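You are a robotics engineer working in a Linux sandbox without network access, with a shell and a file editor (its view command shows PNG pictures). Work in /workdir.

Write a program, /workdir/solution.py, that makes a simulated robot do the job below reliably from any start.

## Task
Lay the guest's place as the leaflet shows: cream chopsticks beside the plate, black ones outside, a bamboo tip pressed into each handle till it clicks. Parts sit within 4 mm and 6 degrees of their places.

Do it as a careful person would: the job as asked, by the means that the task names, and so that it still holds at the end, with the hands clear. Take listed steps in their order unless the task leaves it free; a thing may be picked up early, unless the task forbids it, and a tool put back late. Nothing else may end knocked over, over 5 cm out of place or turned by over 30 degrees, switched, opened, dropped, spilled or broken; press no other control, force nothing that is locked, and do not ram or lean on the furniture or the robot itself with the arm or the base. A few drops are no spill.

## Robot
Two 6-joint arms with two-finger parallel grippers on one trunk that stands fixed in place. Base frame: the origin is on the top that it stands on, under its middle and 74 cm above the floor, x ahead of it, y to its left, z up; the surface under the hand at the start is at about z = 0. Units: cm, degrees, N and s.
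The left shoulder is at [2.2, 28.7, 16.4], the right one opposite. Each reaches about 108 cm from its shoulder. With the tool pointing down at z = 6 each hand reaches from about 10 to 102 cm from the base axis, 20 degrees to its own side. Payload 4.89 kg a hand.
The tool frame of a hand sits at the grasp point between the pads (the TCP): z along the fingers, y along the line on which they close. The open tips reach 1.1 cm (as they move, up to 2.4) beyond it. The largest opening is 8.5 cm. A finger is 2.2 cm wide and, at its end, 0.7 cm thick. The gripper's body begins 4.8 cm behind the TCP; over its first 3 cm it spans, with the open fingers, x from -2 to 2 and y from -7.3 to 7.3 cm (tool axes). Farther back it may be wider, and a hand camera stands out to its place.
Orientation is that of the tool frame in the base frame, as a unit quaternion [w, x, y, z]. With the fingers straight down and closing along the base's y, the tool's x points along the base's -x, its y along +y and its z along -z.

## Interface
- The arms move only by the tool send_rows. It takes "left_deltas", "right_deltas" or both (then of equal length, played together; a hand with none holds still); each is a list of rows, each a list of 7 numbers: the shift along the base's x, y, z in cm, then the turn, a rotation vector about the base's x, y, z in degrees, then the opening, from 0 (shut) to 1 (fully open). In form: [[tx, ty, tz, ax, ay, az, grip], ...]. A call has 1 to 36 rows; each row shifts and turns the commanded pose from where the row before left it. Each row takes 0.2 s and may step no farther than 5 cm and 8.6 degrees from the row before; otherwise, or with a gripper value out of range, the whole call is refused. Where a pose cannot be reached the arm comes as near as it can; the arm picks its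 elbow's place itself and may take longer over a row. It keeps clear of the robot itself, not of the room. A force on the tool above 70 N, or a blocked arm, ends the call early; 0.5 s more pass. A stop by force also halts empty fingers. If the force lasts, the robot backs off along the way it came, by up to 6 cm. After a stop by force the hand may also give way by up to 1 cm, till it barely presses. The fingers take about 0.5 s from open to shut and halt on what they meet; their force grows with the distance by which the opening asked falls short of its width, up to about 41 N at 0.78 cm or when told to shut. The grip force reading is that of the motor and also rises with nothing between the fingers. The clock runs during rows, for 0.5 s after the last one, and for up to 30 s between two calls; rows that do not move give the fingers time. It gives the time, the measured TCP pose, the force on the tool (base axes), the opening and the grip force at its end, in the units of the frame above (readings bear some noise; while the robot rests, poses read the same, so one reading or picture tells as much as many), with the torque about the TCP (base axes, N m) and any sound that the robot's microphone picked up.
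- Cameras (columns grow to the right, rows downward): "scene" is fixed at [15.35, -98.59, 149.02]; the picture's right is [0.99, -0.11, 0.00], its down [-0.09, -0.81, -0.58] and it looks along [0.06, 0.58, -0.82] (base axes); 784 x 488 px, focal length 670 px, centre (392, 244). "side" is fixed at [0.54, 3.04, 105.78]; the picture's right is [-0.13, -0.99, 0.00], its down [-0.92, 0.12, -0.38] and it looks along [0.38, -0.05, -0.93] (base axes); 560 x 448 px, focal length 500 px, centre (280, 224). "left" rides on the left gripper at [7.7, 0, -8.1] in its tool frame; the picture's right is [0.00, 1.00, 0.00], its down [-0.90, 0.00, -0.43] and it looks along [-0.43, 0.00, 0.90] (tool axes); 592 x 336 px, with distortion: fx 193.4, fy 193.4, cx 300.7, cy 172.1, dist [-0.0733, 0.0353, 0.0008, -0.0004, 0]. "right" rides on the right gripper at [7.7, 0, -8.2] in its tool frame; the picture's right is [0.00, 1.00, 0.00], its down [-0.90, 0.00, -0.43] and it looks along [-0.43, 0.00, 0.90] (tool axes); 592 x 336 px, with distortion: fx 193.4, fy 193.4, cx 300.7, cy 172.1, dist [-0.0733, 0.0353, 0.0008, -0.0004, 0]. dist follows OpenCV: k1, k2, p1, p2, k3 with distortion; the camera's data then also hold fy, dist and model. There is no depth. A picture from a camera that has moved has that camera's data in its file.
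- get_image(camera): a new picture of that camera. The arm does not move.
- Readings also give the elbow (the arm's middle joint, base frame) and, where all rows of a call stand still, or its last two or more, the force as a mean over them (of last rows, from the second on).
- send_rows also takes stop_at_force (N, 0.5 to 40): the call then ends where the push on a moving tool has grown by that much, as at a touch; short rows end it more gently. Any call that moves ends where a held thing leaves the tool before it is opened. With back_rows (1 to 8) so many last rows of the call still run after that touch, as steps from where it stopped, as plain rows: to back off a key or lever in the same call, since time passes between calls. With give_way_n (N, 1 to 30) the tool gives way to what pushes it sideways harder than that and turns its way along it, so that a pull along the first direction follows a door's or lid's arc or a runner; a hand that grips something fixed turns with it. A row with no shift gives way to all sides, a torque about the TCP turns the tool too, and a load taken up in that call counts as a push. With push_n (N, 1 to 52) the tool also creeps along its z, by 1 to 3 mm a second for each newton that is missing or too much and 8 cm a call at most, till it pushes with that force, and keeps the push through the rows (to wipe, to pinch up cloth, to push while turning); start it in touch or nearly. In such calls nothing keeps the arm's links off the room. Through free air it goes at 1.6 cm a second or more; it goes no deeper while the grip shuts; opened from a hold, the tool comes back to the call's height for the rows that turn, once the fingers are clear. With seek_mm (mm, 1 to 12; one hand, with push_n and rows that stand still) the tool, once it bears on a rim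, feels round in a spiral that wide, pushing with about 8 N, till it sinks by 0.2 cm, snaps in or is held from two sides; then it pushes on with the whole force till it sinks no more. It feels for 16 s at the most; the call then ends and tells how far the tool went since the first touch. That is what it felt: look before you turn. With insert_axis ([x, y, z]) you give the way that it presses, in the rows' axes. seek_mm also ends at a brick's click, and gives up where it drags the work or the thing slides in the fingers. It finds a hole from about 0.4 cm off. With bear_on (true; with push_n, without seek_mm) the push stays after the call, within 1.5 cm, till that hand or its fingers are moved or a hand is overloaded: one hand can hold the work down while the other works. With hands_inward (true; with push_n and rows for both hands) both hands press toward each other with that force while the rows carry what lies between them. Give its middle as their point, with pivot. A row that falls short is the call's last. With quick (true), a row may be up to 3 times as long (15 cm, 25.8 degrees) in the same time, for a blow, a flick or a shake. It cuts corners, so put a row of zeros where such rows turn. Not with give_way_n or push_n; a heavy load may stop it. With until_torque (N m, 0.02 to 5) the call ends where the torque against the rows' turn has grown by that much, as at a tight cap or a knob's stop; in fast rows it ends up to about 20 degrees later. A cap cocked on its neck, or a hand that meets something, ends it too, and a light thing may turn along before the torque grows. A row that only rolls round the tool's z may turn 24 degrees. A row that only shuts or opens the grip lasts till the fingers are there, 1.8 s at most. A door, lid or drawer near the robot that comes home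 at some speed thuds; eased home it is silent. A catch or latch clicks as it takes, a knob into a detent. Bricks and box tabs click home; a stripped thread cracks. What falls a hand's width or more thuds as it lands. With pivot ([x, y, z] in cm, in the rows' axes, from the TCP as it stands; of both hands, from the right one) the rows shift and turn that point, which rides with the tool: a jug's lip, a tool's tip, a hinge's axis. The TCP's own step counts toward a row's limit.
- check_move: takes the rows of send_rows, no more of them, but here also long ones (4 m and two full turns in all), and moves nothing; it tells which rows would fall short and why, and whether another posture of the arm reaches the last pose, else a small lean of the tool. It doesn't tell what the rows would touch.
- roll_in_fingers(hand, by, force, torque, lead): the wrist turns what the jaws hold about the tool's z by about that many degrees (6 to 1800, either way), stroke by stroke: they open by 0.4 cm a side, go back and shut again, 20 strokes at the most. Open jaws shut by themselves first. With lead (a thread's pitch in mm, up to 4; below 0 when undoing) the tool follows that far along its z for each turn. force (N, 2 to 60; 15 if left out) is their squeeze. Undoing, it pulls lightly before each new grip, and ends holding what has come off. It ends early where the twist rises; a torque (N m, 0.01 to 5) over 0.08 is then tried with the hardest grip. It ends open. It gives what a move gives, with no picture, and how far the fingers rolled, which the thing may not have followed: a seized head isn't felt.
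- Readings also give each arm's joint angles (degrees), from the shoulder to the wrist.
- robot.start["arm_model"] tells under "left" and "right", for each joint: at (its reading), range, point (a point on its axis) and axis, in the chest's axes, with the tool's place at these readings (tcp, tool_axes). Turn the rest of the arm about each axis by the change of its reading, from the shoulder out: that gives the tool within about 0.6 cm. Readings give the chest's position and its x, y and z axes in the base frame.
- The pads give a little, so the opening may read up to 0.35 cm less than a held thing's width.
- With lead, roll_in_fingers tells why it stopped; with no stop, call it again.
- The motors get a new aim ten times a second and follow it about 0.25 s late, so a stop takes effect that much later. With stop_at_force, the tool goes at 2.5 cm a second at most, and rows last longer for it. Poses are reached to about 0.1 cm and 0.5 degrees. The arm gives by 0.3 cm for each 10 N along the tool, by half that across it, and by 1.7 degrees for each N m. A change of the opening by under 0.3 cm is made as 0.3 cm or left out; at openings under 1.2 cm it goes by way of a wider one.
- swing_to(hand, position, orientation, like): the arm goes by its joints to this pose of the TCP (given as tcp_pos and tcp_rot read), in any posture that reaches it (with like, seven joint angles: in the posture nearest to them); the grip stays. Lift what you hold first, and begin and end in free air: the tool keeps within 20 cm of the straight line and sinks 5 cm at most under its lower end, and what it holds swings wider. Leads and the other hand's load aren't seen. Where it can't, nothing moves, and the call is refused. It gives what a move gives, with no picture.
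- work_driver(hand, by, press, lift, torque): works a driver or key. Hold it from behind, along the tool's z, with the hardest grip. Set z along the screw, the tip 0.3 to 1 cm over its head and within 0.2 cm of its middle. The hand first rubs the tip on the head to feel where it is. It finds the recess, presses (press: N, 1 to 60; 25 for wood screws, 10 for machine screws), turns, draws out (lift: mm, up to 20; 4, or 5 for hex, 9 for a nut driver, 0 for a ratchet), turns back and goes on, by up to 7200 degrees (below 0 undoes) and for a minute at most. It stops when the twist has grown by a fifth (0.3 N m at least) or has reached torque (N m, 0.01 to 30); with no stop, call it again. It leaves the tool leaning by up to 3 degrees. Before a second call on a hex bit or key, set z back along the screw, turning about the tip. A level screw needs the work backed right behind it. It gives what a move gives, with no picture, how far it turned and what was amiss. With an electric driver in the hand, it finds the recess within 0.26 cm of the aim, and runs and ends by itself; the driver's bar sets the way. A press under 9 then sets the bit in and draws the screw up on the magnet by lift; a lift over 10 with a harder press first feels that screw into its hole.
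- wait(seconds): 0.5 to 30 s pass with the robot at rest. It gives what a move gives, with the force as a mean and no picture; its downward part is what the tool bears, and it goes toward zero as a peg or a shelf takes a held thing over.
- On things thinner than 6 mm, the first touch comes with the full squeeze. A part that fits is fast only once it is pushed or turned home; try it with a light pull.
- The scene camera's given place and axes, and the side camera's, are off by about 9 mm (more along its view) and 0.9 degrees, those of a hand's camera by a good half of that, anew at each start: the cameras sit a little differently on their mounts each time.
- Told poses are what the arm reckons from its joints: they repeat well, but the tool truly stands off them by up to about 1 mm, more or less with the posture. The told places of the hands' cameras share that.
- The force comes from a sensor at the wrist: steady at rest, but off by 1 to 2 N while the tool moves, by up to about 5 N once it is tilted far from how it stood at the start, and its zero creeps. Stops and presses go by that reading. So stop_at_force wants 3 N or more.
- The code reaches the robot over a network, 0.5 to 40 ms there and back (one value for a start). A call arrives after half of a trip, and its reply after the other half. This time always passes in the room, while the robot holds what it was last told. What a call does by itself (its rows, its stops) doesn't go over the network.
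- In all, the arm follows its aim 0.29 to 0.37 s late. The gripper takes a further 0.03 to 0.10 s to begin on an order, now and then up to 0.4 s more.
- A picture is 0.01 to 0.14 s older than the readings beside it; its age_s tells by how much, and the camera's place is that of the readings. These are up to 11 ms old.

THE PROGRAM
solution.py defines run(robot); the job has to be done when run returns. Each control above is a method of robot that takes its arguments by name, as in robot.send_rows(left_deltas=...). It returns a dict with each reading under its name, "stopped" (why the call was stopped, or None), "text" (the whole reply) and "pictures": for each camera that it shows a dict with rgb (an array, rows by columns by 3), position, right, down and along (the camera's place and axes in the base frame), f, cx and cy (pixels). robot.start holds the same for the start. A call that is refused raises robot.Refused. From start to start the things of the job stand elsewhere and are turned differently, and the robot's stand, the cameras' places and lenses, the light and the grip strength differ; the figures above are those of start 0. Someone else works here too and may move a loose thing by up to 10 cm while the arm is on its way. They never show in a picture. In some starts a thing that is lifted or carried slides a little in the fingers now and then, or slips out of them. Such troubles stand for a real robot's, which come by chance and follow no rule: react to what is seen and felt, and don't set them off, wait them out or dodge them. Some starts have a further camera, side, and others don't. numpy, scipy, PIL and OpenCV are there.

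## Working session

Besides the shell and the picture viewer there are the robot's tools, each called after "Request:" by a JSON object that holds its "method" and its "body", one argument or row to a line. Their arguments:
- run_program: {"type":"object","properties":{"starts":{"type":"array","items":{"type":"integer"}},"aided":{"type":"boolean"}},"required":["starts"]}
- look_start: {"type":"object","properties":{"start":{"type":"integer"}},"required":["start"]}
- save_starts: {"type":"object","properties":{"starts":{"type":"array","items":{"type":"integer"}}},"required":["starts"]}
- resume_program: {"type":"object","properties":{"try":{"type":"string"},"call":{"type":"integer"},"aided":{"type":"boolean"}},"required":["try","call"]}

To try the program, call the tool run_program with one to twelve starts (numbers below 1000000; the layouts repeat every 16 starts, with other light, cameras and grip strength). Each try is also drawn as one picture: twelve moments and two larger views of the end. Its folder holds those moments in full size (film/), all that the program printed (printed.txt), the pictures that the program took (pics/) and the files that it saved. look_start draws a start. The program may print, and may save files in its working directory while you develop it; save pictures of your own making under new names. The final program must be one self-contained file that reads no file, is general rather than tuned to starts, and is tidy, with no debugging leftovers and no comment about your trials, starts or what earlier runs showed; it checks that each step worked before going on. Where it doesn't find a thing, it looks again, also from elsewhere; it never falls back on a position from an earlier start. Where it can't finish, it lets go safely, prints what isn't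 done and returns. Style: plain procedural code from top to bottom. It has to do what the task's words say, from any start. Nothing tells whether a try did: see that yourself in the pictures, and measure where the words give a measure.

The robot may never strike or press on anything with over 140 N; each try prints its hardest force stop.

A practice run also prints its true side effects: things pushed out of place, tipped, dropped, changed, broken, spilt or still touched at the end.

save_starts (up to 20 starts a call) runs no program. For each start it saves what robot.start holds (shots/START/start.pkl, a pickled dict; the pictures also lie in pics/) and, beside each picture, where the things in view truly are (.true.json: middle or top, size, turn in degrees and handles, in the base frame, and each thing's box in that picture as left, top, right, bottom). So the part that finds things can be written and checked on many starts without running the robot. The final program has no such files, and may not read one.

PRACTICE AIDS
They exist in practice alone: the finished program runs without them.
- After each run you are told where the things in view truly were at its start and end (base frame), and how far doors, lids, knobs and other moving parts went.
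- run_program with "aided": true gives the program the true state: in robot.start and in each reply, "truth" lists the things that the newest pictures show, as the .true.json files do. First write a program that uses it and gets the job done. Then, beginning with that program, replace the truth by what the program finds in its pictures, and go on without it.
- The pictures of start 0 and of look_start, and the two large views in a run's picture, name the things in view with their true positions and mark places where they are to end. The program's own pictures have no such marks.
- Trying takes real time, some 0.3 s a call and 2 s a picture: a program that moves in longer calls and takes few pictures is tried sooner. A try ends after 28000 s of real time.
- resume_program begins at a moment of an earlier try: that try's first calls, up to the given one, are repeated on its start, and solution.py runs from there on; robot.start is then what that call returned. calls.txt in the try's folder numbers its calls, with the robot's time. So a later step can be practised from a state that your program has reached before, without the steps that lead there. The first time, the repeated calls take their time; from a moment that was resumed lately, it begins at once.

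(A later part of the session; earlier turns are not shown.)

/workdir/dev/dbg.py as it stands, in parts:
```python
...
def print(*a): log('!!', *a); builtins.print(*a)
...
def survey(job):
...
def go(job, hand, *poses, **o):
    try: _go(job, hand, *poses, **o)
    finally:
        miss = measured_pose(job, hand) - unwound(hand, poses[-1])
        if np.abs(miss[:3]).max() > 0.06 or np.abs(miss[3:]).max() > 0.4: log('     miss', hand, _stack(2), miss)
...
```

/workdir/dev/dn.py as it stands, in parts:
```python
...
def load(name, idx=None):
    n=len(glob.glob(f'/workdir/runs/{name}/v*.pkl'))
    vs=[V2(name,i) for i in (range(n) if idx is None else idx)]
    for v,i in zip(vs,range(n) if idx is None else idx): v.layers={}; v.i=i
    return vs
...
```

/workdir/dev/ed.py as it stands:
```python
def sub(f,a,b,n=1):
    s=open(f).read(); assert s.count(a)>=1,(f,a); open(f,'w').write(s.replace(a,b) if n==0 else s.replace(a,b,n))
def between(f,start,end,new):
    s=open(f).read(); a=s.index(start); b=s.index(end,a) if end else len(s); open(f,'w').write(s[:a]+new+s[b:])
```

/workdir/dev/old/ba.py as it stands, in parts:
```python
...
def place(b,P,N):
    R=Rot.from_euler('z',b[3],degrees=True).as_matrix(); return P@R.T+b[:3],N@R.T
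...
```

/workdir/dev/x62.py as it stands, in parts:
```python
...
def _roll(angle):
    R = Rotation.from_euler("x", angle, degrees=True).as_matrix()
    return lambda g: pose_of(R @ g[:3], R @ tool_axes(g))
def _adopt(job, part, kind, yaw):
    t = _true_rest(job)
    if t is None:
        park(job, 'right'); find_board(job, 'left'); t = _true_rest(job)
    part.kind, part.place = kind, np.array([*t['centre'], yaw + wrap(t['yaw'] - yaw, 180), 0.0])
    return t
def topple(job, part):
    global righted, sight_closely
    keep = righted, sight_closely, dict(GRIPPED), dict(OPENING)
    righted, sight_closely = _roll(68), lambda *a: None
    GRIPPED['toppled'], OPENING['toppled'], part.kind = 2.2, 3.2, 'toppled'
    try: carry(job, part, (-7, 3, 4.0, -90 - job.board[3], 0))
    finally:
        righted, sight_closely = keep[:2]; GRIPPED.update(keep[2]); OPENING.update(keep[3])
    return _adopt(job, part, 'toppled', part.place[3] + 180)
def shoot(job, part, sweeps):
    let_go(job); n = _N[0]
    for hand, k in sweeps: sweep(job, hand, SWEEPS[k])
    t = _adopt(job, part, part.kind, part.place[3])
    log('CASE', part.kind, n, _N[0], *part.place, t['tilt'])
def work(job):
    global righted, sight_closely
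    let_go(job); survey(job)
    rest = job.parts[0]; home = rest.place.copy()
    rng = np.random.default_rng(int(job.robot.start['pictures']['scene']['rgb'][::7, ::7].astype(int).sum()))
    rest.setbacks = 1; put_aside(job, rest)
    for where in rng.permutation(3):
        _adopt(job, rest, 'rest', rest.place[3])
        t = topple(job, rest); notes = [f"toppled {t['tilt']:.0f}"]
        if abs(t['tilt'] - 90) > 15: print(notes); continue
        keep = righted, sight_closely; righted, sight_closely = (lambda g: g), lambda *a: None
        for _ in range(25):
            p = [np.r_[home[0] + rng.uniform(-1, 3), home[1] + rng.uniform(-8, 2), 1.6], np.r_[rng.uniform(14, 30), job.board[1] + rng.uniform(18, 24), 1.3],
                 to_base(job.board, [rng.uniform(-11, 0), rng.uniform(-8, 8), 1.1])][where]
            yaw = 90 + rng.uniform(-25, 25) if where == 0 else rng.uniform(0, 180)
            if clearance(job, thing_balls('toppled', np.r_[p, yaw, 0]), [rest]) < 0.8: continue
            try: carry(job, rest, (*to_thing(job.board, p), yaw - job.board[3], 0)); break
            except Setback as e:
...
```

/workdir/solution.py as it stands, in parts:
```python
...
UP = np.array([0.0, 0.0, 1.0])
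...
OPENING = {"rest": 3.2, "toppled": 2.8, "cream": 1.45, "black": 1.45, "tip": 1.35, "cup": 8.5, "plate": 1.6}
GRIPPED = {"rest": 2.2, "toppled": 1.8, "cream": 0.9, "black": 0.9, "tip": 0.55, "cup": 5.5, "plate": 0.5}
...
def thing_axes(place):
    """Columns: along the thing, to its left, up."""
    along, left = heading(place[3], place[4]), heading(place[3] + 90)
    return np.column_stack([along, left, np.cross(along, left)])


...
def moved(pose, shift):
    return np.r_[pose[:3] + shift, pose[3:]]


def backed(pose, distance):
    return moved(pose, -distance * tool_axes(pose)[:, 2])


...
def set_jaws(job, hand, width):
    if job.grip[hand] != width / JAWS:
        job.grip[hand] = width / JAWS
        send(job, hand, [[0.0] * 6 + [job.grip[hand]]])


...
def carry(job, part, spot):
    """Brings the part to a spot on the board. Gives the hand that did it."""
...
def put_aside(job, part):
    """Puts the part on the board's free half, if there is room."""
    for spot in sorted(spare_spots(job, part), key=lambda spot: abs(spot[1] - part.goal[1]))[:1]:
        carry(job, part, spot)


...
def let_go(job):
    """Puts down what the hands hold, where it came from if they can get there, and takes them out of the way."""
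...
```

Request:
{"method": "run_program", "body": {
  "starts": [28012,50000,50005,50007,50013,50018],
  "aided": true
}}

```text
start 28012: the program ran to its end; ended at 242 s after 185 calls; force stops 0; side effects: none; picture: runs/048_start28012/film.png
truly, at the start (base frame, cm): lacquer place board middle [32.2, 3.3, 0.7], turned -90.0 degrees; chopstick rest middle [19.8, 43.7, 1.4], turned -91.0 degrees; bone plate middle [36.8, 40.2, 1.7], turned -91.0 degrees; handleless cup middle [24.4, 32.6, 3.1], turned -91.0 degrees; cream chopstick handle middle [24.5, -22.0, 2.2], turned -88.0 degrees; cream chopstick handle middle [24.7, -27.0, 2.2], turned -88.0 degrees; black chopstick handle middle [24.9, -32.0, 2.2], turned -88.0 degrees; black chopstick handle middle [25.0, -37.0, 2.2], turned -88.0 degrees; bamboo tip middle [39.6, -21.6, 2.0], turned -88.0 degrees; bamboo tip middle [39.8, -26.6, 2.0], turned -88.0 degrees; bamboo tip middle [39.9, -31.5, 2.0], turned -88.0 degrees; bamboo tip middle [40.1, -36.6, 2.0], turned -88.0 degrees; place setting leaflet middle [59.0, -2.0, 13.3], turned -87.0 degrees; china tray middle [30.8, 40.3, 0.7], turned -91.0 degrees; chopstick tray middle [30.7, -29.4, 1.1], turned -88.0 degrees
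truly, at the end (base frame, cm): lacquer place board middle [32.2, 3.3, 0.7], turned -90.0 degrees; chopstick rest middle [36.7, 10.4, 1.9], turned 89.0 degrees; bone plate middle [36.8, 40.2, 1.7], turned -91.0 degrees; handleless cup middle [24.4, 32.6, 3.1], turned -91.0 degrees; cream chopstick handle middle [24.5, -22.0, 2.2], turned -88.0 degrees; cream chopstick handle middle [24.7, -27.0, 2.2], turned -88.0 degrees; black chopstick handle middle [24.9, -32.0, 2.2], turned -88.0 degrees; black chopstick handle middle [25.0, -37.0, 2.2], turned -88.0 degrees; bamboo tip middle [39.6, -21.6, 2.0], turned -88.0 degrees; bamboo tip middle [39.8, -26.6, 2.0], turned -88.0 degrees; bamboo tip middle [39.9, -31.5, 2.0], turned -88.0 degrees; bamboo tip middle [40.1, -36.6, 2.0], turned -88.0 degrees; place setting leaflet middle [59.0, -2.0, 13.3], turned -87.0 degrees; chopstick tray middle [30.7, -29.4, 1.1], turned -88.0 degrees; china tray middle [30.8, 40.3, 0.7], turned -91.0 degrees; red napkin middle [51.5, -83.9, 2.3], its own corners [[47.6, -81.2, 0.1], [51.3, -93.6, 0.1], [55.8, -82.3, 3.9], [54.8, -72.1, 0.4]], 18% lying open
['toppled 0']
['toppled 0']
['toppled 0']
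calls {'send_rows': 72, 'check_move': 82, 'get_image': 31} real 415 cpu 40

start 50000: the program ran to its end; ended at 243 s after 176 calls; force stops 0; side effects: none; picture: runs/048_start50000/film.png
truly, at the start (base frame, cm): lacquer place board middle [30.2, 3.4, 0.7], turned -86.0 degrees; chopstick rest middle [26.2, 43.2, 1.4], turned -93.0 degrees; bone plate middle [43.0, 39.0, 1.7], turned -93.0 degrees; handleless cup middle [30.4, 32.0, 3.1], turned -93.0 degrees; cream chopstick handle middle [25.9, -22.2, 2.2], turned -87.0 degrees; cream chopstick handle middle [26.2, -27.2, 2.2], turned -87.0 degrees; black chopstick handle middle [26.4, -32.2, 2.2], turned -87.0 degrees; black chopstick handle middle [26.7, -37.2, 2.2], turned -87.0 degrees; bamboo tip middle [41.0, -21.5, 2.0], turned -87.0 degrees; bamboo tip middle [41.3, -26.5, 2.0], turned -87.0 degrees; bamboo tip middle [41.5, -31.4, 2.0], turned -87.0 degrees; bamboo tip middle [41.8, -36.5, 2.0], turned -87.0 degrees; place setting leaflet middle [58.6, 3.5, 13.3], turned -90.0 degrees; chopstick tray middle [32.2, -29.4, 1.1], turned -87.0 degrees; china tray middle [37.0, 39.4, 0.7], turned -93.0 degrees
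truly, at the end (base frame, cm): lacquer place board middle [30.2, 3.4, 0.7], turned -86.0 degrees; chopstick rest middle [33.6, 10.4, 1.9], turned 87.0 degrees; bone plate middle [43.0, 39.0, 1.7], turned -93.0 degrees; handleless cup middle [30.4, 32.0, 3.1], turned -93.0 degrees; cream chopstick handle middle [25.9, -22.2, 2.2], turned -87.0 degrees; cream chopstick handle middle [26.2, -27.2, 2.2], turned -87.0 degrees; black chopstick handle middle [26.4, -32.2, 2.2], turned -87.0 degrees; black chopstick handle middle [26.7, -37.2, 2.2], turned -87.0 degrees; bamboo tip middle [41.0, -21.5, 2.0], turned -87.0 degrees; bamboo tip middle [41.3, -26.5, 2.0], turned -87.0 degrees; bamboo tip middle [41.5, -31.4, 2.0], turned -87.0 degrees; bamboo tip middle [41.8, -36.5, 2.0], turned -87.0 degrees; place setting leaflet middle [58.6, 3.5, 13.3], turned -90.0 degrees; chopstick tray middle [32.2, -29.4, 1.1], turned -87.0 degrees; china tray middle [37.0, 39.4, 0.7], turned -93.0 degrees; red napkin middle [51.5, -83.8, 2.3], its own corners [[47.6, -81.2, 0.1], [51.3, -93.6, 0.1], [55.9, -82.3, 3.9], [54.9, -72.1, 0.4]], 18% lying open
['toppled 0']
['toppled 0']
['toppled 0']
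calls {'send_rows': 72, 'check_move': 73, 'get_image': 31} real 395 cpu 42

start 50005: the program ran to its end; ended at 200 s after 141 calls; force stops 0; side effects: none; picture: runs/048_start50005/film.png
truly, at the start (base frame, cm): lacquer place board middle [33.0, 2.5, 0.7], turned -91.0 degrees; chopstick rest middle [20.5, 37.2, 1.4], turned -87.0 degrees; bone plate middle [37.6, 34.9, 1.7], turned -87.0 degrees; handleless cup middle [25.9, 26.5, 3.1], turned -87.0 degrees; cream chopstick handle middle [27.2, -21.0, 2.2], turned -90.0 degrees; cream chopstick handle middle [27.2, -26.0, 2.2], turned -90.0 degrees; black chopstick handle middle [27.2, -31.0, 2.2], turned -90.0 degrees; black chopstick handle middle [27.2, -36.0, 2.2], turned -90.0 degrees; bamboo tip middle [42.3, -21.0, 2.0], turned -90.0 degrees; bamboo tip middle [42.3, -26.0, 2.0], turned -90.0 degrees; bamboo tip middle [42.3, -30.9, 2.0], turned -90.0 degrees; bamboo tip middle [42.3, -36.0, 2.0], turned -90.0 degrees; place setting leaflet middle [61.0, 1.5, 13.3], turned -90.0 degrees; chopstick tray middle [33.1, -28.5, 1.1], turned -90.0 degrees; china tray middle [31.6, 34.6, 0.7], turned -87.0 degrees
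truly, at the end (base frame, cm): lacquer place board middle [33.0, 2.5, 0.7], turned -91.0 degrees; chopstick rest middle [38.0, 8.8, 1.9], turned 82.0 degrees; bone plate middle [37.6, 34.9, 1.7], turned -87.0 degrees; handleless cup middle [25.9, 26.5, 3.1], turned -87.0 degrees; cream chopstick handle middle [27.2, -21.0, 2.2], turned -90.0 degrees; cream chopstick handle middle [27.2, -26.0, 2.2], turned -90.0 degrees; black chopstick handle middle [27.2, -31.0, 2.2], turned -90.0 degrees; black chopstick handle middle [27.2, -36.0, 2.2], turned -90.0 degrees; bamboo tip middle [42.3, -21.0, 2.0], turned -90.0 degrees; bamboo tip middle [42.3, -26.0, 2.0], turned -90.0 degrees; bamboo tip middle [42.3, -30.9, 2.0], turned -90.0 degrees; bamboo tip middle [42.3, -36.0, 2.0], turned -90.0 degrees; china tray middle [31.6, 34.6, 0.7], turned -87.0 degrees; red napkin middle [51.5, -83.8, 2.3], its own corners [[47.6, -81.2, 0.1], [51.3, -93.6, 0.1], [55.9, -82.3, 3.9], [54.9, -72.1, 0.4]], 18% lying open; chopstick tray middle [33.1, -28.5, 1.1], turned -90.0 degrees
['toppled 0']
Setback: the fingers did not get the chopstick rest.
Not done: chopstick rest, cream handle 1, cream handle 2, black handle 3, black handle 4, tip 1, tip 2, tip 3, tip 4, cup, plate.
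calls {'send_rows': 58, 'check_move': 56, 'get_image': 27} real 344 cpu 41

start 50007: the program ran to its end; ended at 166 s after 103 calls; force stops 0; side effects: none; picture: runs/048_start50007/film.png
truly, at the start (base frame, cm): lacquer place board middle [31.0, 9.2, 0.7], turned 169.0 degrees; chopstick rest middle [26.2, 46.3, 1.4], turned -94.0 degrees; bone plate middle [42.9, 41.9, 1.7], turned -94.0 degrees; handleless cup middle [30.2, 35.0, 3.1], turned -94.0 degrees; cream chopstick handle middle [30.1, -16.1, 2.2], turned -87.0 degrees; cream chopstick handle middle [30.4, -21.1, 2.2], turned -87.0 degrees; black chopstick handle middle [30.6, -26.1, 2.2], turned -87.0 degrees; black chopstick handle middle [30.9, -31.1, 2.2], turned -87.0 degrees; bamboo tip middle [45.2, -15.4, 2.0], turned -87.0 degrees; bamboo tip middle [45.5, -20.4, 2.0], turned -87.0 degrees; bamboo tip middle [45.7, -25.3, 2.0], turned -87.0 degrees; bamboo tip middle [46.0, -30.4, 2.0], turned -87.0 degrees; place setting leaflet middle [65.6, 11.0, 13.3], turned -94.0 degrees; china tray middle [36.9, 42.3, 0.7], turned -94.0 degrees; chopstick tray middle [36.4, -23.3, 1.1], turned -87.0 degrees
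truly, at the end (base frame, cm): lacquer place board middle [31.0, 9.2, 0.7], turned 169.0 degrees; chopstick rest middle [37.1, 3.0, 1.9], turned -90.0 degrees; bone plate middle [42.9, 41.9, 1.7], turned -94.0 degrees; handleless cup middle [30.2, 35.0, 3.1], turned -94.0 degrees; cream chopstick handle middle [30.1, -16.1, 2.2], turned -87.0 degrees; cream chopstick handle middle [30.4, -21.1, 2.2], turned -87.0 degrees; black chopstick handle middle [30.6, -26.1, 2.2], turned -87.0 degrees; black chopstick handle middle [30.9, -31.1, 2.2], turned -87.0 degrees; bamboo tip middle [45.2, -15.4, 2.0], turned -87.0 degrees; bamboo tip middle [45.5, -20.4, 2.0], turned -87.0 degrees; bamboo tip middle [45.7, -25.3, 2.0], turned -87.0 degrees; bamboo tip middle [46.0, -30.4, 2.0], turned -87.0 degrees; china tray middle [36.9, 42.3, 0.7], turned -94.0 degrees; red napkin middle [56.5, -78.9, 2.3], its own corners [[52.6, -76.2, 0.1], [56.3, -88.6, 0.1], [60.8, -77.3, 3.9], [59.8, -67.1, 0.4]], 18% lying open
Setback: the right hand did not arrive (stopped in row 4 (right hand): the held thing left the tool; the commanded pose is now the measured one).
Not done: chopstick rest, cream handle 1, cream handle 2, black handle 3, black handle 4, tip 1, tip 2, tip 3, tip 4, cup, plate.
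calls {'send_rows': 46, 'check_move': 33, 'get_image': 24} real 268 cpu 41

start 50013: the program ran to its end; ended at 246 s after 174 calls; force stops 0; side effects: none; picture: runs/048_start50013/film.png
truly, at the start (base frame, cm): lacquer place board middle [32.6, 3.5, 0.7], turned -90.0 degrees; chopstick rest middle [19.5, 38.9, 1.4], turned -89.0 degrees; bone plate middle [36.6, 36.1, 1.7], turned -89.0 degrees; handleless cup middle [24.5, 28.0, 3.1], turned -89.0 degrees; cream chopstick handle middle [27.2, -21.0, 2.2], turned -90.0 degrees; cream chopstick handle middle [27.2, -26.0, 2.2], turned -90.0 degrees; black chopstick handle middle [27.2, -31.0, 2.2], turned -90.0 degrees; black chopstick handle middle [27.2, -36.0, 2.2], turned -90.0 degrees; bamboo tip middle [42.3, -21.0, 2.0], turned -90.0 degrees; bamboo tip middle [42.3, -26.0, 2.0], turned -90.0 degrees; bamboo tip middle [42.3, -30.9, 2.0], turned -90.0 degrees; bamboo tip middle [42.3, -36.0, 2.0], turned -90.0 degrees; place setting leaflet middle [59.5, 4.3, 13.3], turned -90.0 degrees; chopstick tray middle [33.1, -28.5, 1.1], turned -90.0 degrees
truly, at the end (base frame, cm): lacquer place board middle [32.6, 3.5, 0.7], turned -90.0 degrees; chopstick rest middle [36.6, 10.3, 1.9], turned 89.0 degrees; bone plate middle [36.6, 36.1, 1.7], turned -89.0 degrees; handleless cup middle [24.6, 28.0, 3.1], turned -89.0 degrees; cream chopstick handle middle [27.2, -21.0, 2.2], turned -90.0 degrees; cream chopstick handle middle [27.2, -26.0, 2.2], turned -90.0 degrees; black chopstick handle middle [27.2, -31.0, 2.2], turned -90.0 degrees; black chopstick handle middle [27.2, -36.0, 2.2], turned -90.0 degrees; bamboo tip middle [42.3, -21.0, 2.0], turned -90.0 degrees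; bamboo tip middle [42.3, -26.0, 2.0], turned -90.0 degrees; bamboo tip middle [42.3, -30.9, 2.0], turned -90.0 degrees; bamboo tip middle [42.3, -36.0, 2.0], turned -90.0 degrees; place setting leaflet middle [59.5, 4.3, 13.3], turned -90.0 degrees; chopstick tray middle [33.1, -28.5, 1.1], turned -90.0 degrees; china tray middle [30.6, 36.0, 0.7], turned -89.0 degrees; red napkin middle [51.5, -83.8, 2.3], its own corners [[47.6, -81.2, 0.1], [51.3, -93.6, 0.1], [55.9, -82.3, 3.9], [54.9, -72.1, 0.4]], 18% lying open
['toppled 0']
['toppled 0']
['toppled 0']
calls {'send_rows': 72, 'check_move': 71, 'get_image': 31} real 412 cpu 40

start 50018: the program ran to its end; ended at 248 s after 182 calls; force stops 0; side effects: none; picture: runs/048_start50018/film.png
truly, at the start (base frame, cm): lacquer place board middle [37.6, 9.5, 0.7], turned -90.0 degrees; chopstick rest middle [25.4, 44.8, 1.4], turned -88.0 degrees; bone plate middle [42.5, 42.2, 1.7], turned -88.0 degrees; handleless cup middle [30.6, 34.0, 3.1], turned -88.0 degrees; cream chopstick handle middle [30.8, -14.9, 2.2], turned -91.0 degrees; cream chopstick handle middle [30.7, -19.9, 2.2], turned -91.0 degrees; black chopstick handle middle [30.6, -24.9, 2.2], turned -91.0 degrees; black chopstick handle middle [30.5, -29.9, 2.2], turned -91.0 degrees; bamboo tip middle [45.9, -15.3, 2.0], turned -91.0 degrees; bamboo tip middle [45.8, -20.3, 2.0], turned -91.0 degrees; bamboo tip middle [45.7, -25.2, 2.0], turned -91.0 degrees; bamboo tip middle [45.6, -30.3, 2.0], turned -91.0 degrees; place setting leaflet middle [65.3, 10.9, 13.3], turned -93.0 degrees; china tray middle [36.5, 42.0, 0.7], turned -88.0 degrees; chopstick tray middle [36.6, -22.6, 1.1], turned -91.0 degrees
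truly, at the end (base frame, cm): lacquer place board middle [37.6, 9.5, 0.7], turned -90.0 degrees; chopstick rest middle [41.4, 16.2, 1.9], turned 89.0 degrees; bone plate middle [42.5, 42.2, 1.7], turned -88.0 degrees; handleless cup middle [30.6, 34.0, 3.1], turned -88.0 degrees; cream chopstick handle middle [30.8, -14.9, 2.2], turned -91.0 degrees; cream chopstick handle middle [30.7, -19.9, 2.2], turned -91.0 degrees; black chopstick handle middle [30.6, -24.9, 2.2], turned -91.0 degrees; black chopstick handle middle [30.5, -29.9, 2.2], turned -91.0 degrees; bamboo tip middle [45.9, -15.3, 2.0], turned -91.0 degrees; bamboo tip middle [45.8, -20.3, 2.0], turned -91.0 degrees; bamboo tip middle [45.7, -25.2, 2.0], turned -91.0 degrees; bamboo tip middle [45.6, -30.3, 2.0], turned -91.0 degrees; place setting leaflet middle [65.3, 10.9, 13.3], turned -93.0 degrees; chopstick tray middle [36.6, -22.6, 1.1], turned -91.0 degrees; china tray middle [36.5, 42.0, 0.7], turned -88.0 degrees; red napkin middle [56.5, -78.9, 2.3], its own corners [[52.6, -76.2, 0.1], [56.3, -88.6, 0.1], [60.8, -77.3, 3.9], [59.8, -67.1, 0.4]], 18% lying open
['toppled 0']
['toppled 0']
['toppled 0']
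calls {'send_rows': 72, 'check_move': 79, 'get_image': 31} real 437 cpu 41
```

```bash
cd /workdir/dev; python - <<'E'
from ed import *
between('x62.py','def topple(','def shoot(','''def topple(job, part):
    global righted, sight_closely, release
    keep = righted, sight_closely, release, dict(GRIPPED), dict(OPENING)
    def release(job, hand):
        load, job.load[hand] = job.load[hand], None
        go(job, hand, moved(job.aim[hand], 0.2 * UP)); set_jaws(job, hand, 2.7)
        away = moved(job.aim[hand], -4.0 * thing_axes(load.part.place)[:, 1])
        go(job, hand, away, backed(away, 4.5), step=0.4)
    righted, sight_closely = _roll(57), lambda *a: None
    GRIPPED['toppled'], OPENING['toppled'], part.kind = 2.2, 3.2, 'toppled'
    try: carry(job, part, (-7, 3, 1.3, -90 - job.board[3], 0))
    finally:
        righted, sight_closely, release = keep[:3]; GRIPPED.update(keep[3]); OPENING.update(keep[4])
    return _adopt(job, part, 'toppled', part.place[3] + 180)
''')
sub('x62.py','''    rest.setbacks = 1; put_aside(job, rest)
''','''    rest.setbacks = 1
    for _ in range(3):
        try: put_aside(job, rest); break
        except Setback as e: print(e); let_go(job); survey(job)
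''')
sub('x62.py','''        t = topple(job, rest); notes''','''        try: t = topple(job, rest)
        except Setback as e: print(e); let_go(job); continue
        notes''')
E
cat p[0-9]_*.py dbg.py x62.py > ../solution.py; grep -h "plan \|Setback" ../runs/048_start28012/log.txt ../runs/048_start50005/log.txt ../runs/048_start50013/log.txt | cut -c1-150
```

```text
   plan ('right', array([ -4.34,  -0.42,   2.41, 175.37,  24.59, -11.01]), 180)
   plan ('left', array([ 5.55,  0.  ,  2.35,  0.  , 45.  ,  0.  ]), 0)
   plan ('left', array([ 5.55,  0.  ,  2.35,  0.  , 45.  ,  0.  ]), 0)
   plan ('left', array([ 5.55,  0.  ,  2.35,  0.  , 45.  ,  0.  ]), 0)
   plan ('right', array([ -1.08,   0.  ,   2.32, 180.  ,  25.  ,   0.  ]), 180)
   plan ('left', array([ 5.55,  0.  ,  2.35,  0.  , 45.  ,  0.  ]), 0)
   plan ('right', array([  4.48,   0.85,   2.61,  -8.2 ,  23.7 , -19.72]), 0)
!! Setback: the fingers did not get the chopstick rest.
   plan ('right', array([ -4.28,   0.  ,   2.32, 180.  ,  25.  ,   0.  ]), 180)
   plan ('left', array([ 5.55,  0.  ,  2.35,  0.  , 45.  ,  0.  ]), 0)
   plan ('left', array([ 5.55,  0.  ,  2.35,  0.  , 45.  ,  0.  ]), 0)
   plan ('left', array([ 5.55,  0.  ,  2.35,  0.  , 45.  ,  0.  ]), 0)
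```

Request:
{"method": "run_program", "body": {
  "starts": [28012,50000,50005,50007,50013,50018],
  "aided": true
}}

```text
start 28012: the program ran to its end; ended at 212 s after 167 calls; force stops 0; side effects: none; picture: runs/049_start28012/film.png
truly, at the start (base frame, cm): lacquer place board middle [32.2, 3.3, 0.7], turned -90.0 degrees; chopstick rest middle [19.8, 43.7, 1.4], turned -91.0 degrees; bone plate middle [36.8, 40.2, 1.7], turned -91.0 degrees; handleless cup middle [24.4, 32.6, 3.1], turned -91.0 degrees; cream chopstick handle middle [24.5, -22.0, 2.2], turned -88.0 degrees; cream chopstick handle middle [24.7, -27.0, 2.2], turned -88.0 degrees; black chopstick handle middle [24.9, -32.0, 2.2], turned -88.0 degrees; black chopstick handle middle [25.0, -37.0, 2.2], turned -88.0 degrees; bamboo tip middle [39.6, -21.6, 2.0], turned -88.0 degrees; bamboo tip middle [39.8, -26.6, 2.0], turned -88.0 degrees; bamboo tip middle [39.9, -31.5, 2.0], turned -88.0 degrees; bamboo tip middle [40.1, -36.6, 2.0], turned -88.0 degrees; place setting leaflet middle [59.0, -2.0, 13.3], turned -87.0 degrees; china tray middle [30.8, 40.3, 0.7], turned -91.0 degrees; chopstick tray middle [30.7, -29.4, 1.1], turned -88.0 degrees
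truly, at the end (base frame, cm): lacquer place board middle [32.2, 3.3, 0.7], turned -90.0 degrees; chopstick rest middle [37.3, 10.8, 1.9], turned -84.0 degrees; bone plate middle [36.8, 40.2, 1.7], turned -91.0 degrees; handleless cup middle [24.4, 32.6, 3.1], turned -91.0 degrees; cream chopstick handle middle [24.5, -22.0, 2.2], turned -88.0 degrees; cream chopstick handle middle [24.7, -27.0, 2.2], turned -88.0 degrees; black chopstick handle middle [24.9, -32.0, 2.2], turned -88.0 degrees; black chopstick handle middle [25.0, -37.0, 2.2], turned -88.0 degrees; bamboo tip middle [39.6, -21.6, 2.0], turned -88.0 degrees; bamboo tip middle [39.8, -26.6, 2.0], turned -88.0 degrees; bamboo tip middle [39.9, -31.5, 2.0], turned -88.0 degrees; bamboo tip middle [40.1, -36.6, 2.0], turned -88.0 degrees; china tray middle [30.8, 40.3, 0.7], turned -91.0 degrees; red napkin middle [51.5, -83.9, 2.3], its own corners [[47.6, -81.2, 0.1], [51.3, -93.6, 0.1], [55.8, -82.3, 3.9], [54.8, -72.1, 0.4]], 18% lying open; chopstick tray middle [30.7, -29.4, 1.1], turned -88.0 degrees
['toppled 0']
['toppled 0']
the right hand did not arrive (stopped in row 3 (right hand): the held thing left the tool; the commanded pose is now the measured one)
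calls {'send_rows': 70, 'check_move': 67, 'get_image': 30} real 348 cpu 41

start 50000: the program ran to its end; ended at 211 s after 161 calls; force stops 0; side effects: none; picture: runs/049_start50000/film.png
truly, at the start (base frame, cm): lacquer place board middle [30.2, 3.4, 0.7], turned -86.0 degrees; chopstick rest middle [26.2, 43.2, 1.4], turned -93.0 degrees; bone plate middle [43.0, 39.0, 1.7], turned -93.0 degrees; handleless cup middle [30.4, 32.0, 3.1], turned -93.0 degrees; cream chopstick handle middle [25.9, -22.2, 2.2], turned -87.0 degrees; cream chopstick handle middle [26.2, -27.2, 2.2], turned -87.0 degrees; black chopstick handle middle [26.4, -32.2, 2.2], turned -87.0 degrees; black chopstick handle middle [26.7, -37.2, 2.2], turned -87.0 degrees; bamboo tip middle [41.0, -21.5, 2.0], turned -87.0 degrees; bamboo tip middle [41.3, -26.5, 2.0], turned -87.0 degrees; bamboo tip middle [41.5, -31.4, 2.0], turned -87.0 degrees; bamboo tip middle [41.8, -36.5, 2.0], turned -87.0 degrees; place setting leaflet middle [58.6, 3.5, 13.3], turned -90.0 degrees; chopstick tray middle [32.2, -29.4, 1.1], turned -87.0 degrees; china tray middle [37.0, 39.4, 0.7], turned -93.0 degrees
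truly, at the end (base frame, cm): lacquer place board middle [30.2, 3.4, 0.7], turned -86.0 degrees; chopstick rest middle [32.7, 12.0, 1.9], turned -64.0 degrees; bone plate middle [43.0, 39.0, 1.7], turned -93.0 degrees; handleless cup middle [30.4, 32.0, 3.1], turned -93.0 degrees; cream chopstick handle middle [25.9, -22.2, 2.2], turned -87.0 degrees; cream chopstick handle middle [26.2, -27.2, 2.2], turned -87.0 degrees; black chopstick handle middle [26.4, -32.2, 2.2], turned -87.0 degrees; black chopstick handle middle [26.7, -37.2, 2.2], turned -87.0 degrees; bamboo tip middle [41.0, -21.5, 2.0], turned -87.0 degrees; bamboo tip middle [41.3, -26.5, 2.0], turned -87.0 degrees; bamboo tip middle [41.5, -31.4, 2.0], turned -87.0 degrees; bamboo tip middle [41.8, -36.5, 2.0], turned -87.0 degrees; china tray middle [37.0, 39.4, 0.7], turned -93.0 degrees; red napkin middle [51.5, -83.8, 2.3], its own corners [[47.6, -81.2, 0.1], [51.3, -93.6, 0.1], [55.9, -82.3, 3.9], [54.9, -72.1, 0.4]], 18% lying open; chopstick tray middle [32.2, -29.4, 1.1], turned -87.0 degrees
['toppled 0']
the right hand did not arrive (stopped in row 17 (right hand): the held thing left the tool; the commanded pose is now the measured one)
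the fingers did not get the chopstick rest
calls {'send_rows': 67, 'check_move': 65, 'get_image': 29} real 371 cpu 43

start 50005: the program ran to its end; ended at 223 s after 162 calls; force stops 0; side effects: none; picture: runs/049_start50005/film.png
truly, at the start (base frame, cm): lacquer place board middle [33.0, 2.5, 0.7], turned -91.0 degrees; chopstick rest middle [20.5, 37.2, 1.4], turned -87.0 degrees; bone plate middle [37.6, 34.9, 1.7], turned -87.0 degrees; handleless cup middle [25.9, 26.5, 3.1], turned -87.0 degrees; cream chopstick handle middle [27.2, -21.0, 2.2], turned -90.0 degrees; cream chopstick handle middle [27.2, -26.0, 2.2], turned -90.0 degrees; black chopstick handle middle [27.2, -31.0, 2.2], turned -90.0 degrees; black chopstick handle middle [27.2, -36.0, 2.2], turned -90.0 degrees; bamboo tip middle [42.3, -21.0, 2.0], turned -90.0 degrees; bamboo tip middle [42.3, -26.0, 2.0], turned -90.0 degrees; bamboo tip middle [42.3, -30.9, 2.0], turned -90.0 degrees; bamboo tip middle [42.3, -36.0, 2.0], turned -90.0 degrees; place setting leaflet middle [61.0, 1.5, 13.3], turned -90.0 degrees; chopstick tray middle [33.1, -28.5, 1.1], turned -90.0 degrees; china tray middle [31.6, 34.6, 0.7], turned -87.0 degrees
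truly, at the end (base frame, cm): lacquer place board middle [33.0, 2.5, 0.7], turned -91.0 degrees; chopstick rest middle [35.1, 9.3, 1.9], turned -89.0 degrees; bone plate middle [37.6, 34.9, 1.7], turned -87.0 degrees; handleless cup middle [28.6, 27.8, 3.1], turned -86.0 degrees; cream chopstick handle middle [27.2, -21.0, 2.2], turned -90.0 degrees; cream chopstick handle middle [27.2, -26.0, 2.2], turned -90.0 degrees; black chopstick handle middle [27.2, -31.0, 2.2], turned -90.0 degrees; black chopstick handle middle [27.2, -36.0, 2.2], turned -90.0 degrees; bamboo tip middle [42.3, -21.0, 2.0], turned -90.0 degrees; bamboo tip middle [42.3, -26.0, 2.0], turned -90.0 degrees; bamboo tip middle [42.3, -30.9, 2.0], turned -90.0 degrees; bamboo tip middle [42.3, -36.0, 2.0], turned -90.0 degrees; place setting leaflet middle [61.0, 1.5, 13.3], turned -90.0 degrees; china tray middle [31.6, 34.6, 0.7], turned -87.0 degrees; chopstick tray middle [33.1, -28.5, 1.1], turned -90.0 degrees
['toppled 0']
['toppled 0']
['toppled 0']
calls {'send_rows': 73, 'check_move': 58, 'get_image': 31} real 389 cpu 41

start 50007: the program ran to its end; ended at 243 s after 150 calls; force stops 0; side effects: cover leaflet is still touched; picture: runs/049_start50007/film.png
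truly, at the start (base frame, cm): lacquer place board middle [31.0, 9.2, 0.7], turned 169.0 degrees; chopstick rest middle [26.2, 46.3, 1.4], turned -94.0 degrees; bone plate middle [42.9, 41.9, 1.7], turned -94.0 degrees; handleless cup middle [30.2, 35.0, 3.1], turned -94.0 degrees; cream chopstick handle middle [30.1, -16.1, 2.2], turned -87.0 degrees; cream chopstick handle middle [30.4, -21.1, 2.2], turned -87.0 degrees; black chopstick handle middle [30.6, -26.1, 2.2], turned -87.0 degrees; black chopstick handle middle [30.9, -31.1, 2.2], turned -87.0 degrees; bamboo tip middle [45.2, -15.4, 2.0], turned -87.0 degrees; bamboo tip middle [45.5, -20.4, 2.0], turned -87.0 degrees; bamboo tip middle [45.7, -25.3, 2.0], turned -87.0 degrees; bamboo tip middle [46.0, -30.4, 2.0], turned -87.0 degrees; place setting leaflet middle [65.6, 11.0, 13.3], turned -94.0 degrees; china tray middle [36.9, 42.3, 0.7], turned -94.0 degrees; chopstick tray middle [36.4, -23.3, 1.1], turned -87.0 degrees
truly, at the end (base frame, cm): lacquer place board middle [31.0, 9.2, 0.7], turned 169.0 degrees; chopstick rest middle [36.6, 4.8, 1.9], turned -91.0 degrees; bone plate middle [42.9, 41.9, 1.7], turned -94.0 degrees; handleless cup middle [30.2, 35.0, 3.1], turned -94.0 degrees; cream chopstick handle middle [30.1, -16.1, 2.2], turned -87.0 degrees; cream chopstick handle middle [30.4, -21.1, 2.2], turned -87.0 degrees; black chopstick handle middle [30.6, -26.1, 2.2], turned -87.0 degrees; black chopstick handle middle [30.9, -31.1, 2.2], turned -87.0 degrees; bamboo tip middle [45.2, -15.4, 2.0], turned -87.0 degrees; bamboo tip middle [45.5, -20.4, 2.0], turned -87.0 degrees; bamboo tip middle [45.7, -25.3, 2.0], turned -87.0 degrees; bamboo tip middle [46.0, -30.4, 2.0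], turned -87.0 degrees; place setting leaflet middle [65.8, 10.9, 13.3], turned -94.0 degrees; chopstick tray middle [36.4, -23.3, 1.1], turned -87.0 degrees; china tray middle [36.9, 42.3, 0.7], turned -94.0 degrees
['toppled 0']
['toppled 0']
['toppled 0']
calls {'send_rows': 73, 'check_move': 46, 'get_image': 31} real 362 cpu 44

start 50013: the program ran to its end; ended at 224 s after 163 calls; force stops 0; side effects: none; picture: runs/049_start50013/film.png
truly, at the start (base frame, cm): lacquer place board middle [32.6, 3.5, 0.7], turned -90.0 degrees; chopstick rest middle [19.5, 38.9, 1.4], turned -89.0 degrees; bone plate middle [36.6, 36.1, 1.7], turned -89.0 degrees; handleless cup middle [24.5, 28.0, 3.1], turned -89.0 degrees; cream chopstick handle middle [27.2, -21.0, 2.2], turned -90.0 degrees; cream chopstick handle middle [27.2, -26.0, 2.2], turned -90.0 degrees; black chopstick handle middle [27.2, -31.0, 2.2], turned -90.0 degrees; black chopstick handle middle [27.2, -36.0, 2.2], turned -90.0 degrees; bamboo tip middle [42.3, -21.0, 2.0], turned -90.0 degrees; bamboo tip middle [42.3, -26.0, 2.0], turned -90.0 degrees; bamboo tip middle [42.3, -30.9, 2.0], turned -90.0 degrees; bamboo tip middle [42.3, -36.0, 2.0], turned -90.0 degrees; place setting leaflet middle [59.5, 4.3, 13.3], turned -90.0 degrees; chopstick tray middle [33.1, -28.5, 1.1], turned -90.0 degrees
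truly, at the end (base frame, cm): lacquer place board middle [32.6, 3.5, 0.7], turned -90.0 degrees; chopstick rest middle [34.6, 10.5, 1.9], turned -88.0 degrees; bone plate middle [36.6, 36.1, 1.7], turned -89.0 degrees; handleless cup middle [24.5, 28.0, 3.1], turned -89.0 degrees; cream chopstick handle middle [27.2, -21.0, 2.2], turned -90.0 degrees; cream chopstick handle middle [27.2, -26.0, 2.2], turned -90.0 degrees; black chopstick handle middle [27.2, -31.0, 2.2], turned -90.0 degrees; black chopstick handle middle [27.2, -36.0, 2.2], turned -90.0 degrees; bamboo tip middle [42.3, -21.0, 2.0], turned -90.0 degrees; bamboo tip middle [42.3, -26.0, 2.0], turned -90.0 degrees; bamboo tip middle [42.3, -30.9, 2.0], turned -90.0 degrees; bamboo tip middle [42.3, -36.0, 2.0], turned -90.0 degrees; place setting leaflet middle [59.5, 4.3, 13.3], turned -90.0 degrees; china tray middle [30.6, 36.0, 0.7], turned -89.0 degrees; chopstick tray middle [33.1, -28.5, 1.1], turned -90.0 degrees
['toppled 0']
['toppled 0']
['toppled 0']
calls {'send_rows': 73, 'check_move': 59, 'get_image': 31} real 379 cpu 41

start 50018: the program ran to its end; ended at 229 s after 163 calls; force stops 0; side effects: none; picture: runs/049_start50018/film.png
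truly, at the start (base frame, cm): lacquer place board middle [37.6, 9.5, 0.7], turned -90.0 degrees; chopstick rest middle [25.4, 44.8, 1.4], turned -88.0 degrees; bone plate middle [42.5, 42.2, 1.7], turned -88.0 degrees; handleless cup middle [30.6, 34.0, 3.1], turned -88.0 degrees; cream chopstick handle middle [30.8, -14.9, 2.2], turned -91.0 degrees; cream chopstick handle middle [30.7, -19.9, 2.2], turned -91.0 degrees; black chopstick handle middle [30.6, -24.9, 2.2], turned -91.0 degrees; black chopstick handle middle [30.5, -29.9, 2.2], turned -91.0 degrees; bamboo tip middle [45.9, -15.3, 2.0], turned -91.0 degrees; bamboo tip middle [45.8, -20.3, 2.0], turned -91.0 degrees; bamboo tip middle [45.7, -25.2, 2.0], turned -91.0 degrees; bamboo tip middle [45.6, -30.3, 2.0], turned -91.0 degrees; place setting leaflet middle [65.3, 10.9, 13.3], turned -93.0 degrees; china tray middle [36.5, 42.0, 0.7], turned -88.0 degrees; chopstick tray middle [36.6, -22.6, 1.1], turned -91.0 degrees
truly, at the end (base frame, cm): lacquer place board middle [37.6, 9.5, 0.7], turned -90.0 degrees; chopstick rest middle [39.5, 16.4, 1.9], turned -89.0 degrees; bone plate middle [42.5, 42.2, 1.7], turned -88.0 degrees; handleless cup middle [30.6, 34.0, 3.1], turned -88.0 degrees; cream chopstick handle middle [30.8, -14.9, 2.2], turned -91.0 degrees; cream chopstick handle middle [30.7, -19.9, 2.2], turned -91.0 degrees; black chopstick handle middle [30.6, -24.9, 2.2], turned -91.0 degrees; black chopstick handle middle [30.5, -29.9, 2.2], turned -91.0 degrees; bamboo tip middle [45.9, -15.3, 2.0], turned -91.0 degrees; bamboo tip middle [45.8, -20.3, 2.0], turned -91.0 degrees; bamboo tip middle [45.7, -25.2, 2.0], turned -91.0 degrees; bamboo tip middle [45.6, -30.3, 2.0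], turned -91.0 degrees; place setting leaflet middle [65.3, 10.9, 13.3], turned -93.0 degrees; china tray middle [36.5, 42.0, 0.7], turned -88.0 degrees; chopstick tray middle [36.6, -22.6, 1.1], turned -91.0 degrees
['toppled 0']
['toppled 0']
['toppled 0']
calls {'send_rows': 73, 'check_move': 59, 'get_image': 31} real 344 cpu 38
```

```bash
cd /workdir/runs; f(){ grep -v "^  \[v\|stock\|   board\|get_image keys\|unreach" $1/log.txt | cut -c1-200; }; f 049_start50013 | tail -24 | head -14; echo; f 049_start50007 | tail -22; python - <<'E'
import cv2,glob,numpy as np
fs=sorted(glob.glob('049_start50013/film/*.png'))[-4:-2]+sorted(glob.glob('049_start50007/film/*.png'))[-2:]
print(fs); ims=[cv2.resize(cv2.imread(f),(640,400)) for f in fs]
cv2.imwrite('/workdir/view/v49.png',np.vstack([np.hstack(ims[:2]),np.hstack(ims[2:])]))
E
```

```text
     feel right ['set_down'] asked 2.68 went 2.00 aside [ 0.07  0.02 -0.  ] True [-0.6  0.2 -0.3]
   plan ('right', array([  -1.28,    0.85,    2.61, -171.8 ,   23.7 ,   19.72]), 180)
     feel right ['take'] asked 4.02 went 3.95 aside [0.11 0.03 0.05] False [-0.5  0.9 -1.2]
     miss right ['carry', 'topple'] [-0.02 -0.03 -0.03 -0.51  0.   -0.03]
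  >> 161.1 right set_down carry topple : stopped in row 20 (right hand): touch [-1.3 -0.8 -0.2] 2.24
     feel right ['set_down'] asked 2.70 went 1.67 aside [-0.03 -0.05 -0.  ] True [-1.3 -0.8 -0.2]
     miss right ['release', 'set_down'] [ 0.12 -0.06 -0.03 -0.5   0.04  0.01]
!! ['toppled 0']
   plan ('right', array([  4.43,   0.46,   2.6 ,  -4.63,  24.59, -11.01]), 0)
     feel right ['take'] asked 4.00 went 3.95 aside [-0.04 -0.08 -0.03] False [-1.  -0.2 -0.6]
  >> 189.3 right set_down carry topple : stopped in row 21 (right hand): touch [ 0.9  1.5 -1.7] 2.19
     feel right ['set_down'] asked 2.68 went 1.89 aside [ 0.04  0.04 -0.  ] True [ 0.9  1.5 -1.7]
     miss right ['release', 'set_down'] [-0.07 -0.08  0.    0.49  0.06  0.04]
!! ['toppled 0']

  >> 168.9 right set_down carry topple : stopped in row 22 (right hand): touch [ 0.2 -0.5 -0.3] 2.24
     feel right ['set_down'] asked 2.70 went 1.90 aside [-0.01  0.02 -0.  ] True [ 0.2 -0.5 -0.3]
     miss right ['release', 'set_down'] [-0.06  0.06 -0.03 -0.05  0.06  0.04]
!! ['toppled 0']
   plan ('right', array([  1.23,   0.46,   2.6 ,  -4.63,  24.59, -11.01]), 0)
     miss right ['travel', 'take'] [ 0.08  0.07 -0.03 -0.05  0.39 -0.29]
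     feel right ['take'] asked 4.00 went 4.01 aside [-0.02 -0.02 -0.01] False [-1.7  2.   0.1]
     miss right ['set_down', 'carry'] [ 0.01 -0.07  0.01  0.19  0.33 -0.04]
  >> 202.9 right set_down carry topple : stopped in row 21 (right hand): touch [0.  3.1 1.2] 2.21
     feel right ['set_down'] asked 2.74 went 1.83 aside [ 0.04 -0.   -0.  ] True [0.  3.1 1.2]
     miss right ['release', 'set_down'] [-0.08 -0.02  0.    0.    0.    0.  ]
!! ['toppled 0']
   plan ('right', array([  1.23,   0.46,   2.6 ,  -4.63,  24.59, -11.01]), 180)
     miss right ['travel', 'take'] [-0.03  0.14 -0.06 -0.16  0.08 -0.16]
     miss right ['take', 'carry'] [ 0.02  0.08 -0.   -0.24 -0.03 -0.25]
     feel right ['take'] asked 4.01 went 4.02 aside [ 0.06  0.09 -0.04] False [ 1.8 -0.7  1.2]
     miss right ['carry', 'topple'] [0.02 0.   0.04 0.2  0.02 0.55]
  >> 235.4 right set_down carry topple : stopped in row 22 (right hand): touch [ 0.4  0.1 -0.7] 2.24
     feel right ['set_down'] asked 2.73 went 1.94 aside [-0.05  0.   -0.  ] True [ 0.4  0.1 -0.7]
     miss right ['release', 'set_down'] [ 0.08  0.   -0.03 -0.15  0.07 -0.01]
!! ['toppled 0']
!! calls {'send_rows': 73, 'check_move': 46, 'get_image': 31} real 362 cpu 44
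['049_start50013/film/08_152s.png', '049_start50013/film/09_172s.png', '049_start50007/film/10_223s.png', '049_start50007/film/11_243s.png']
```

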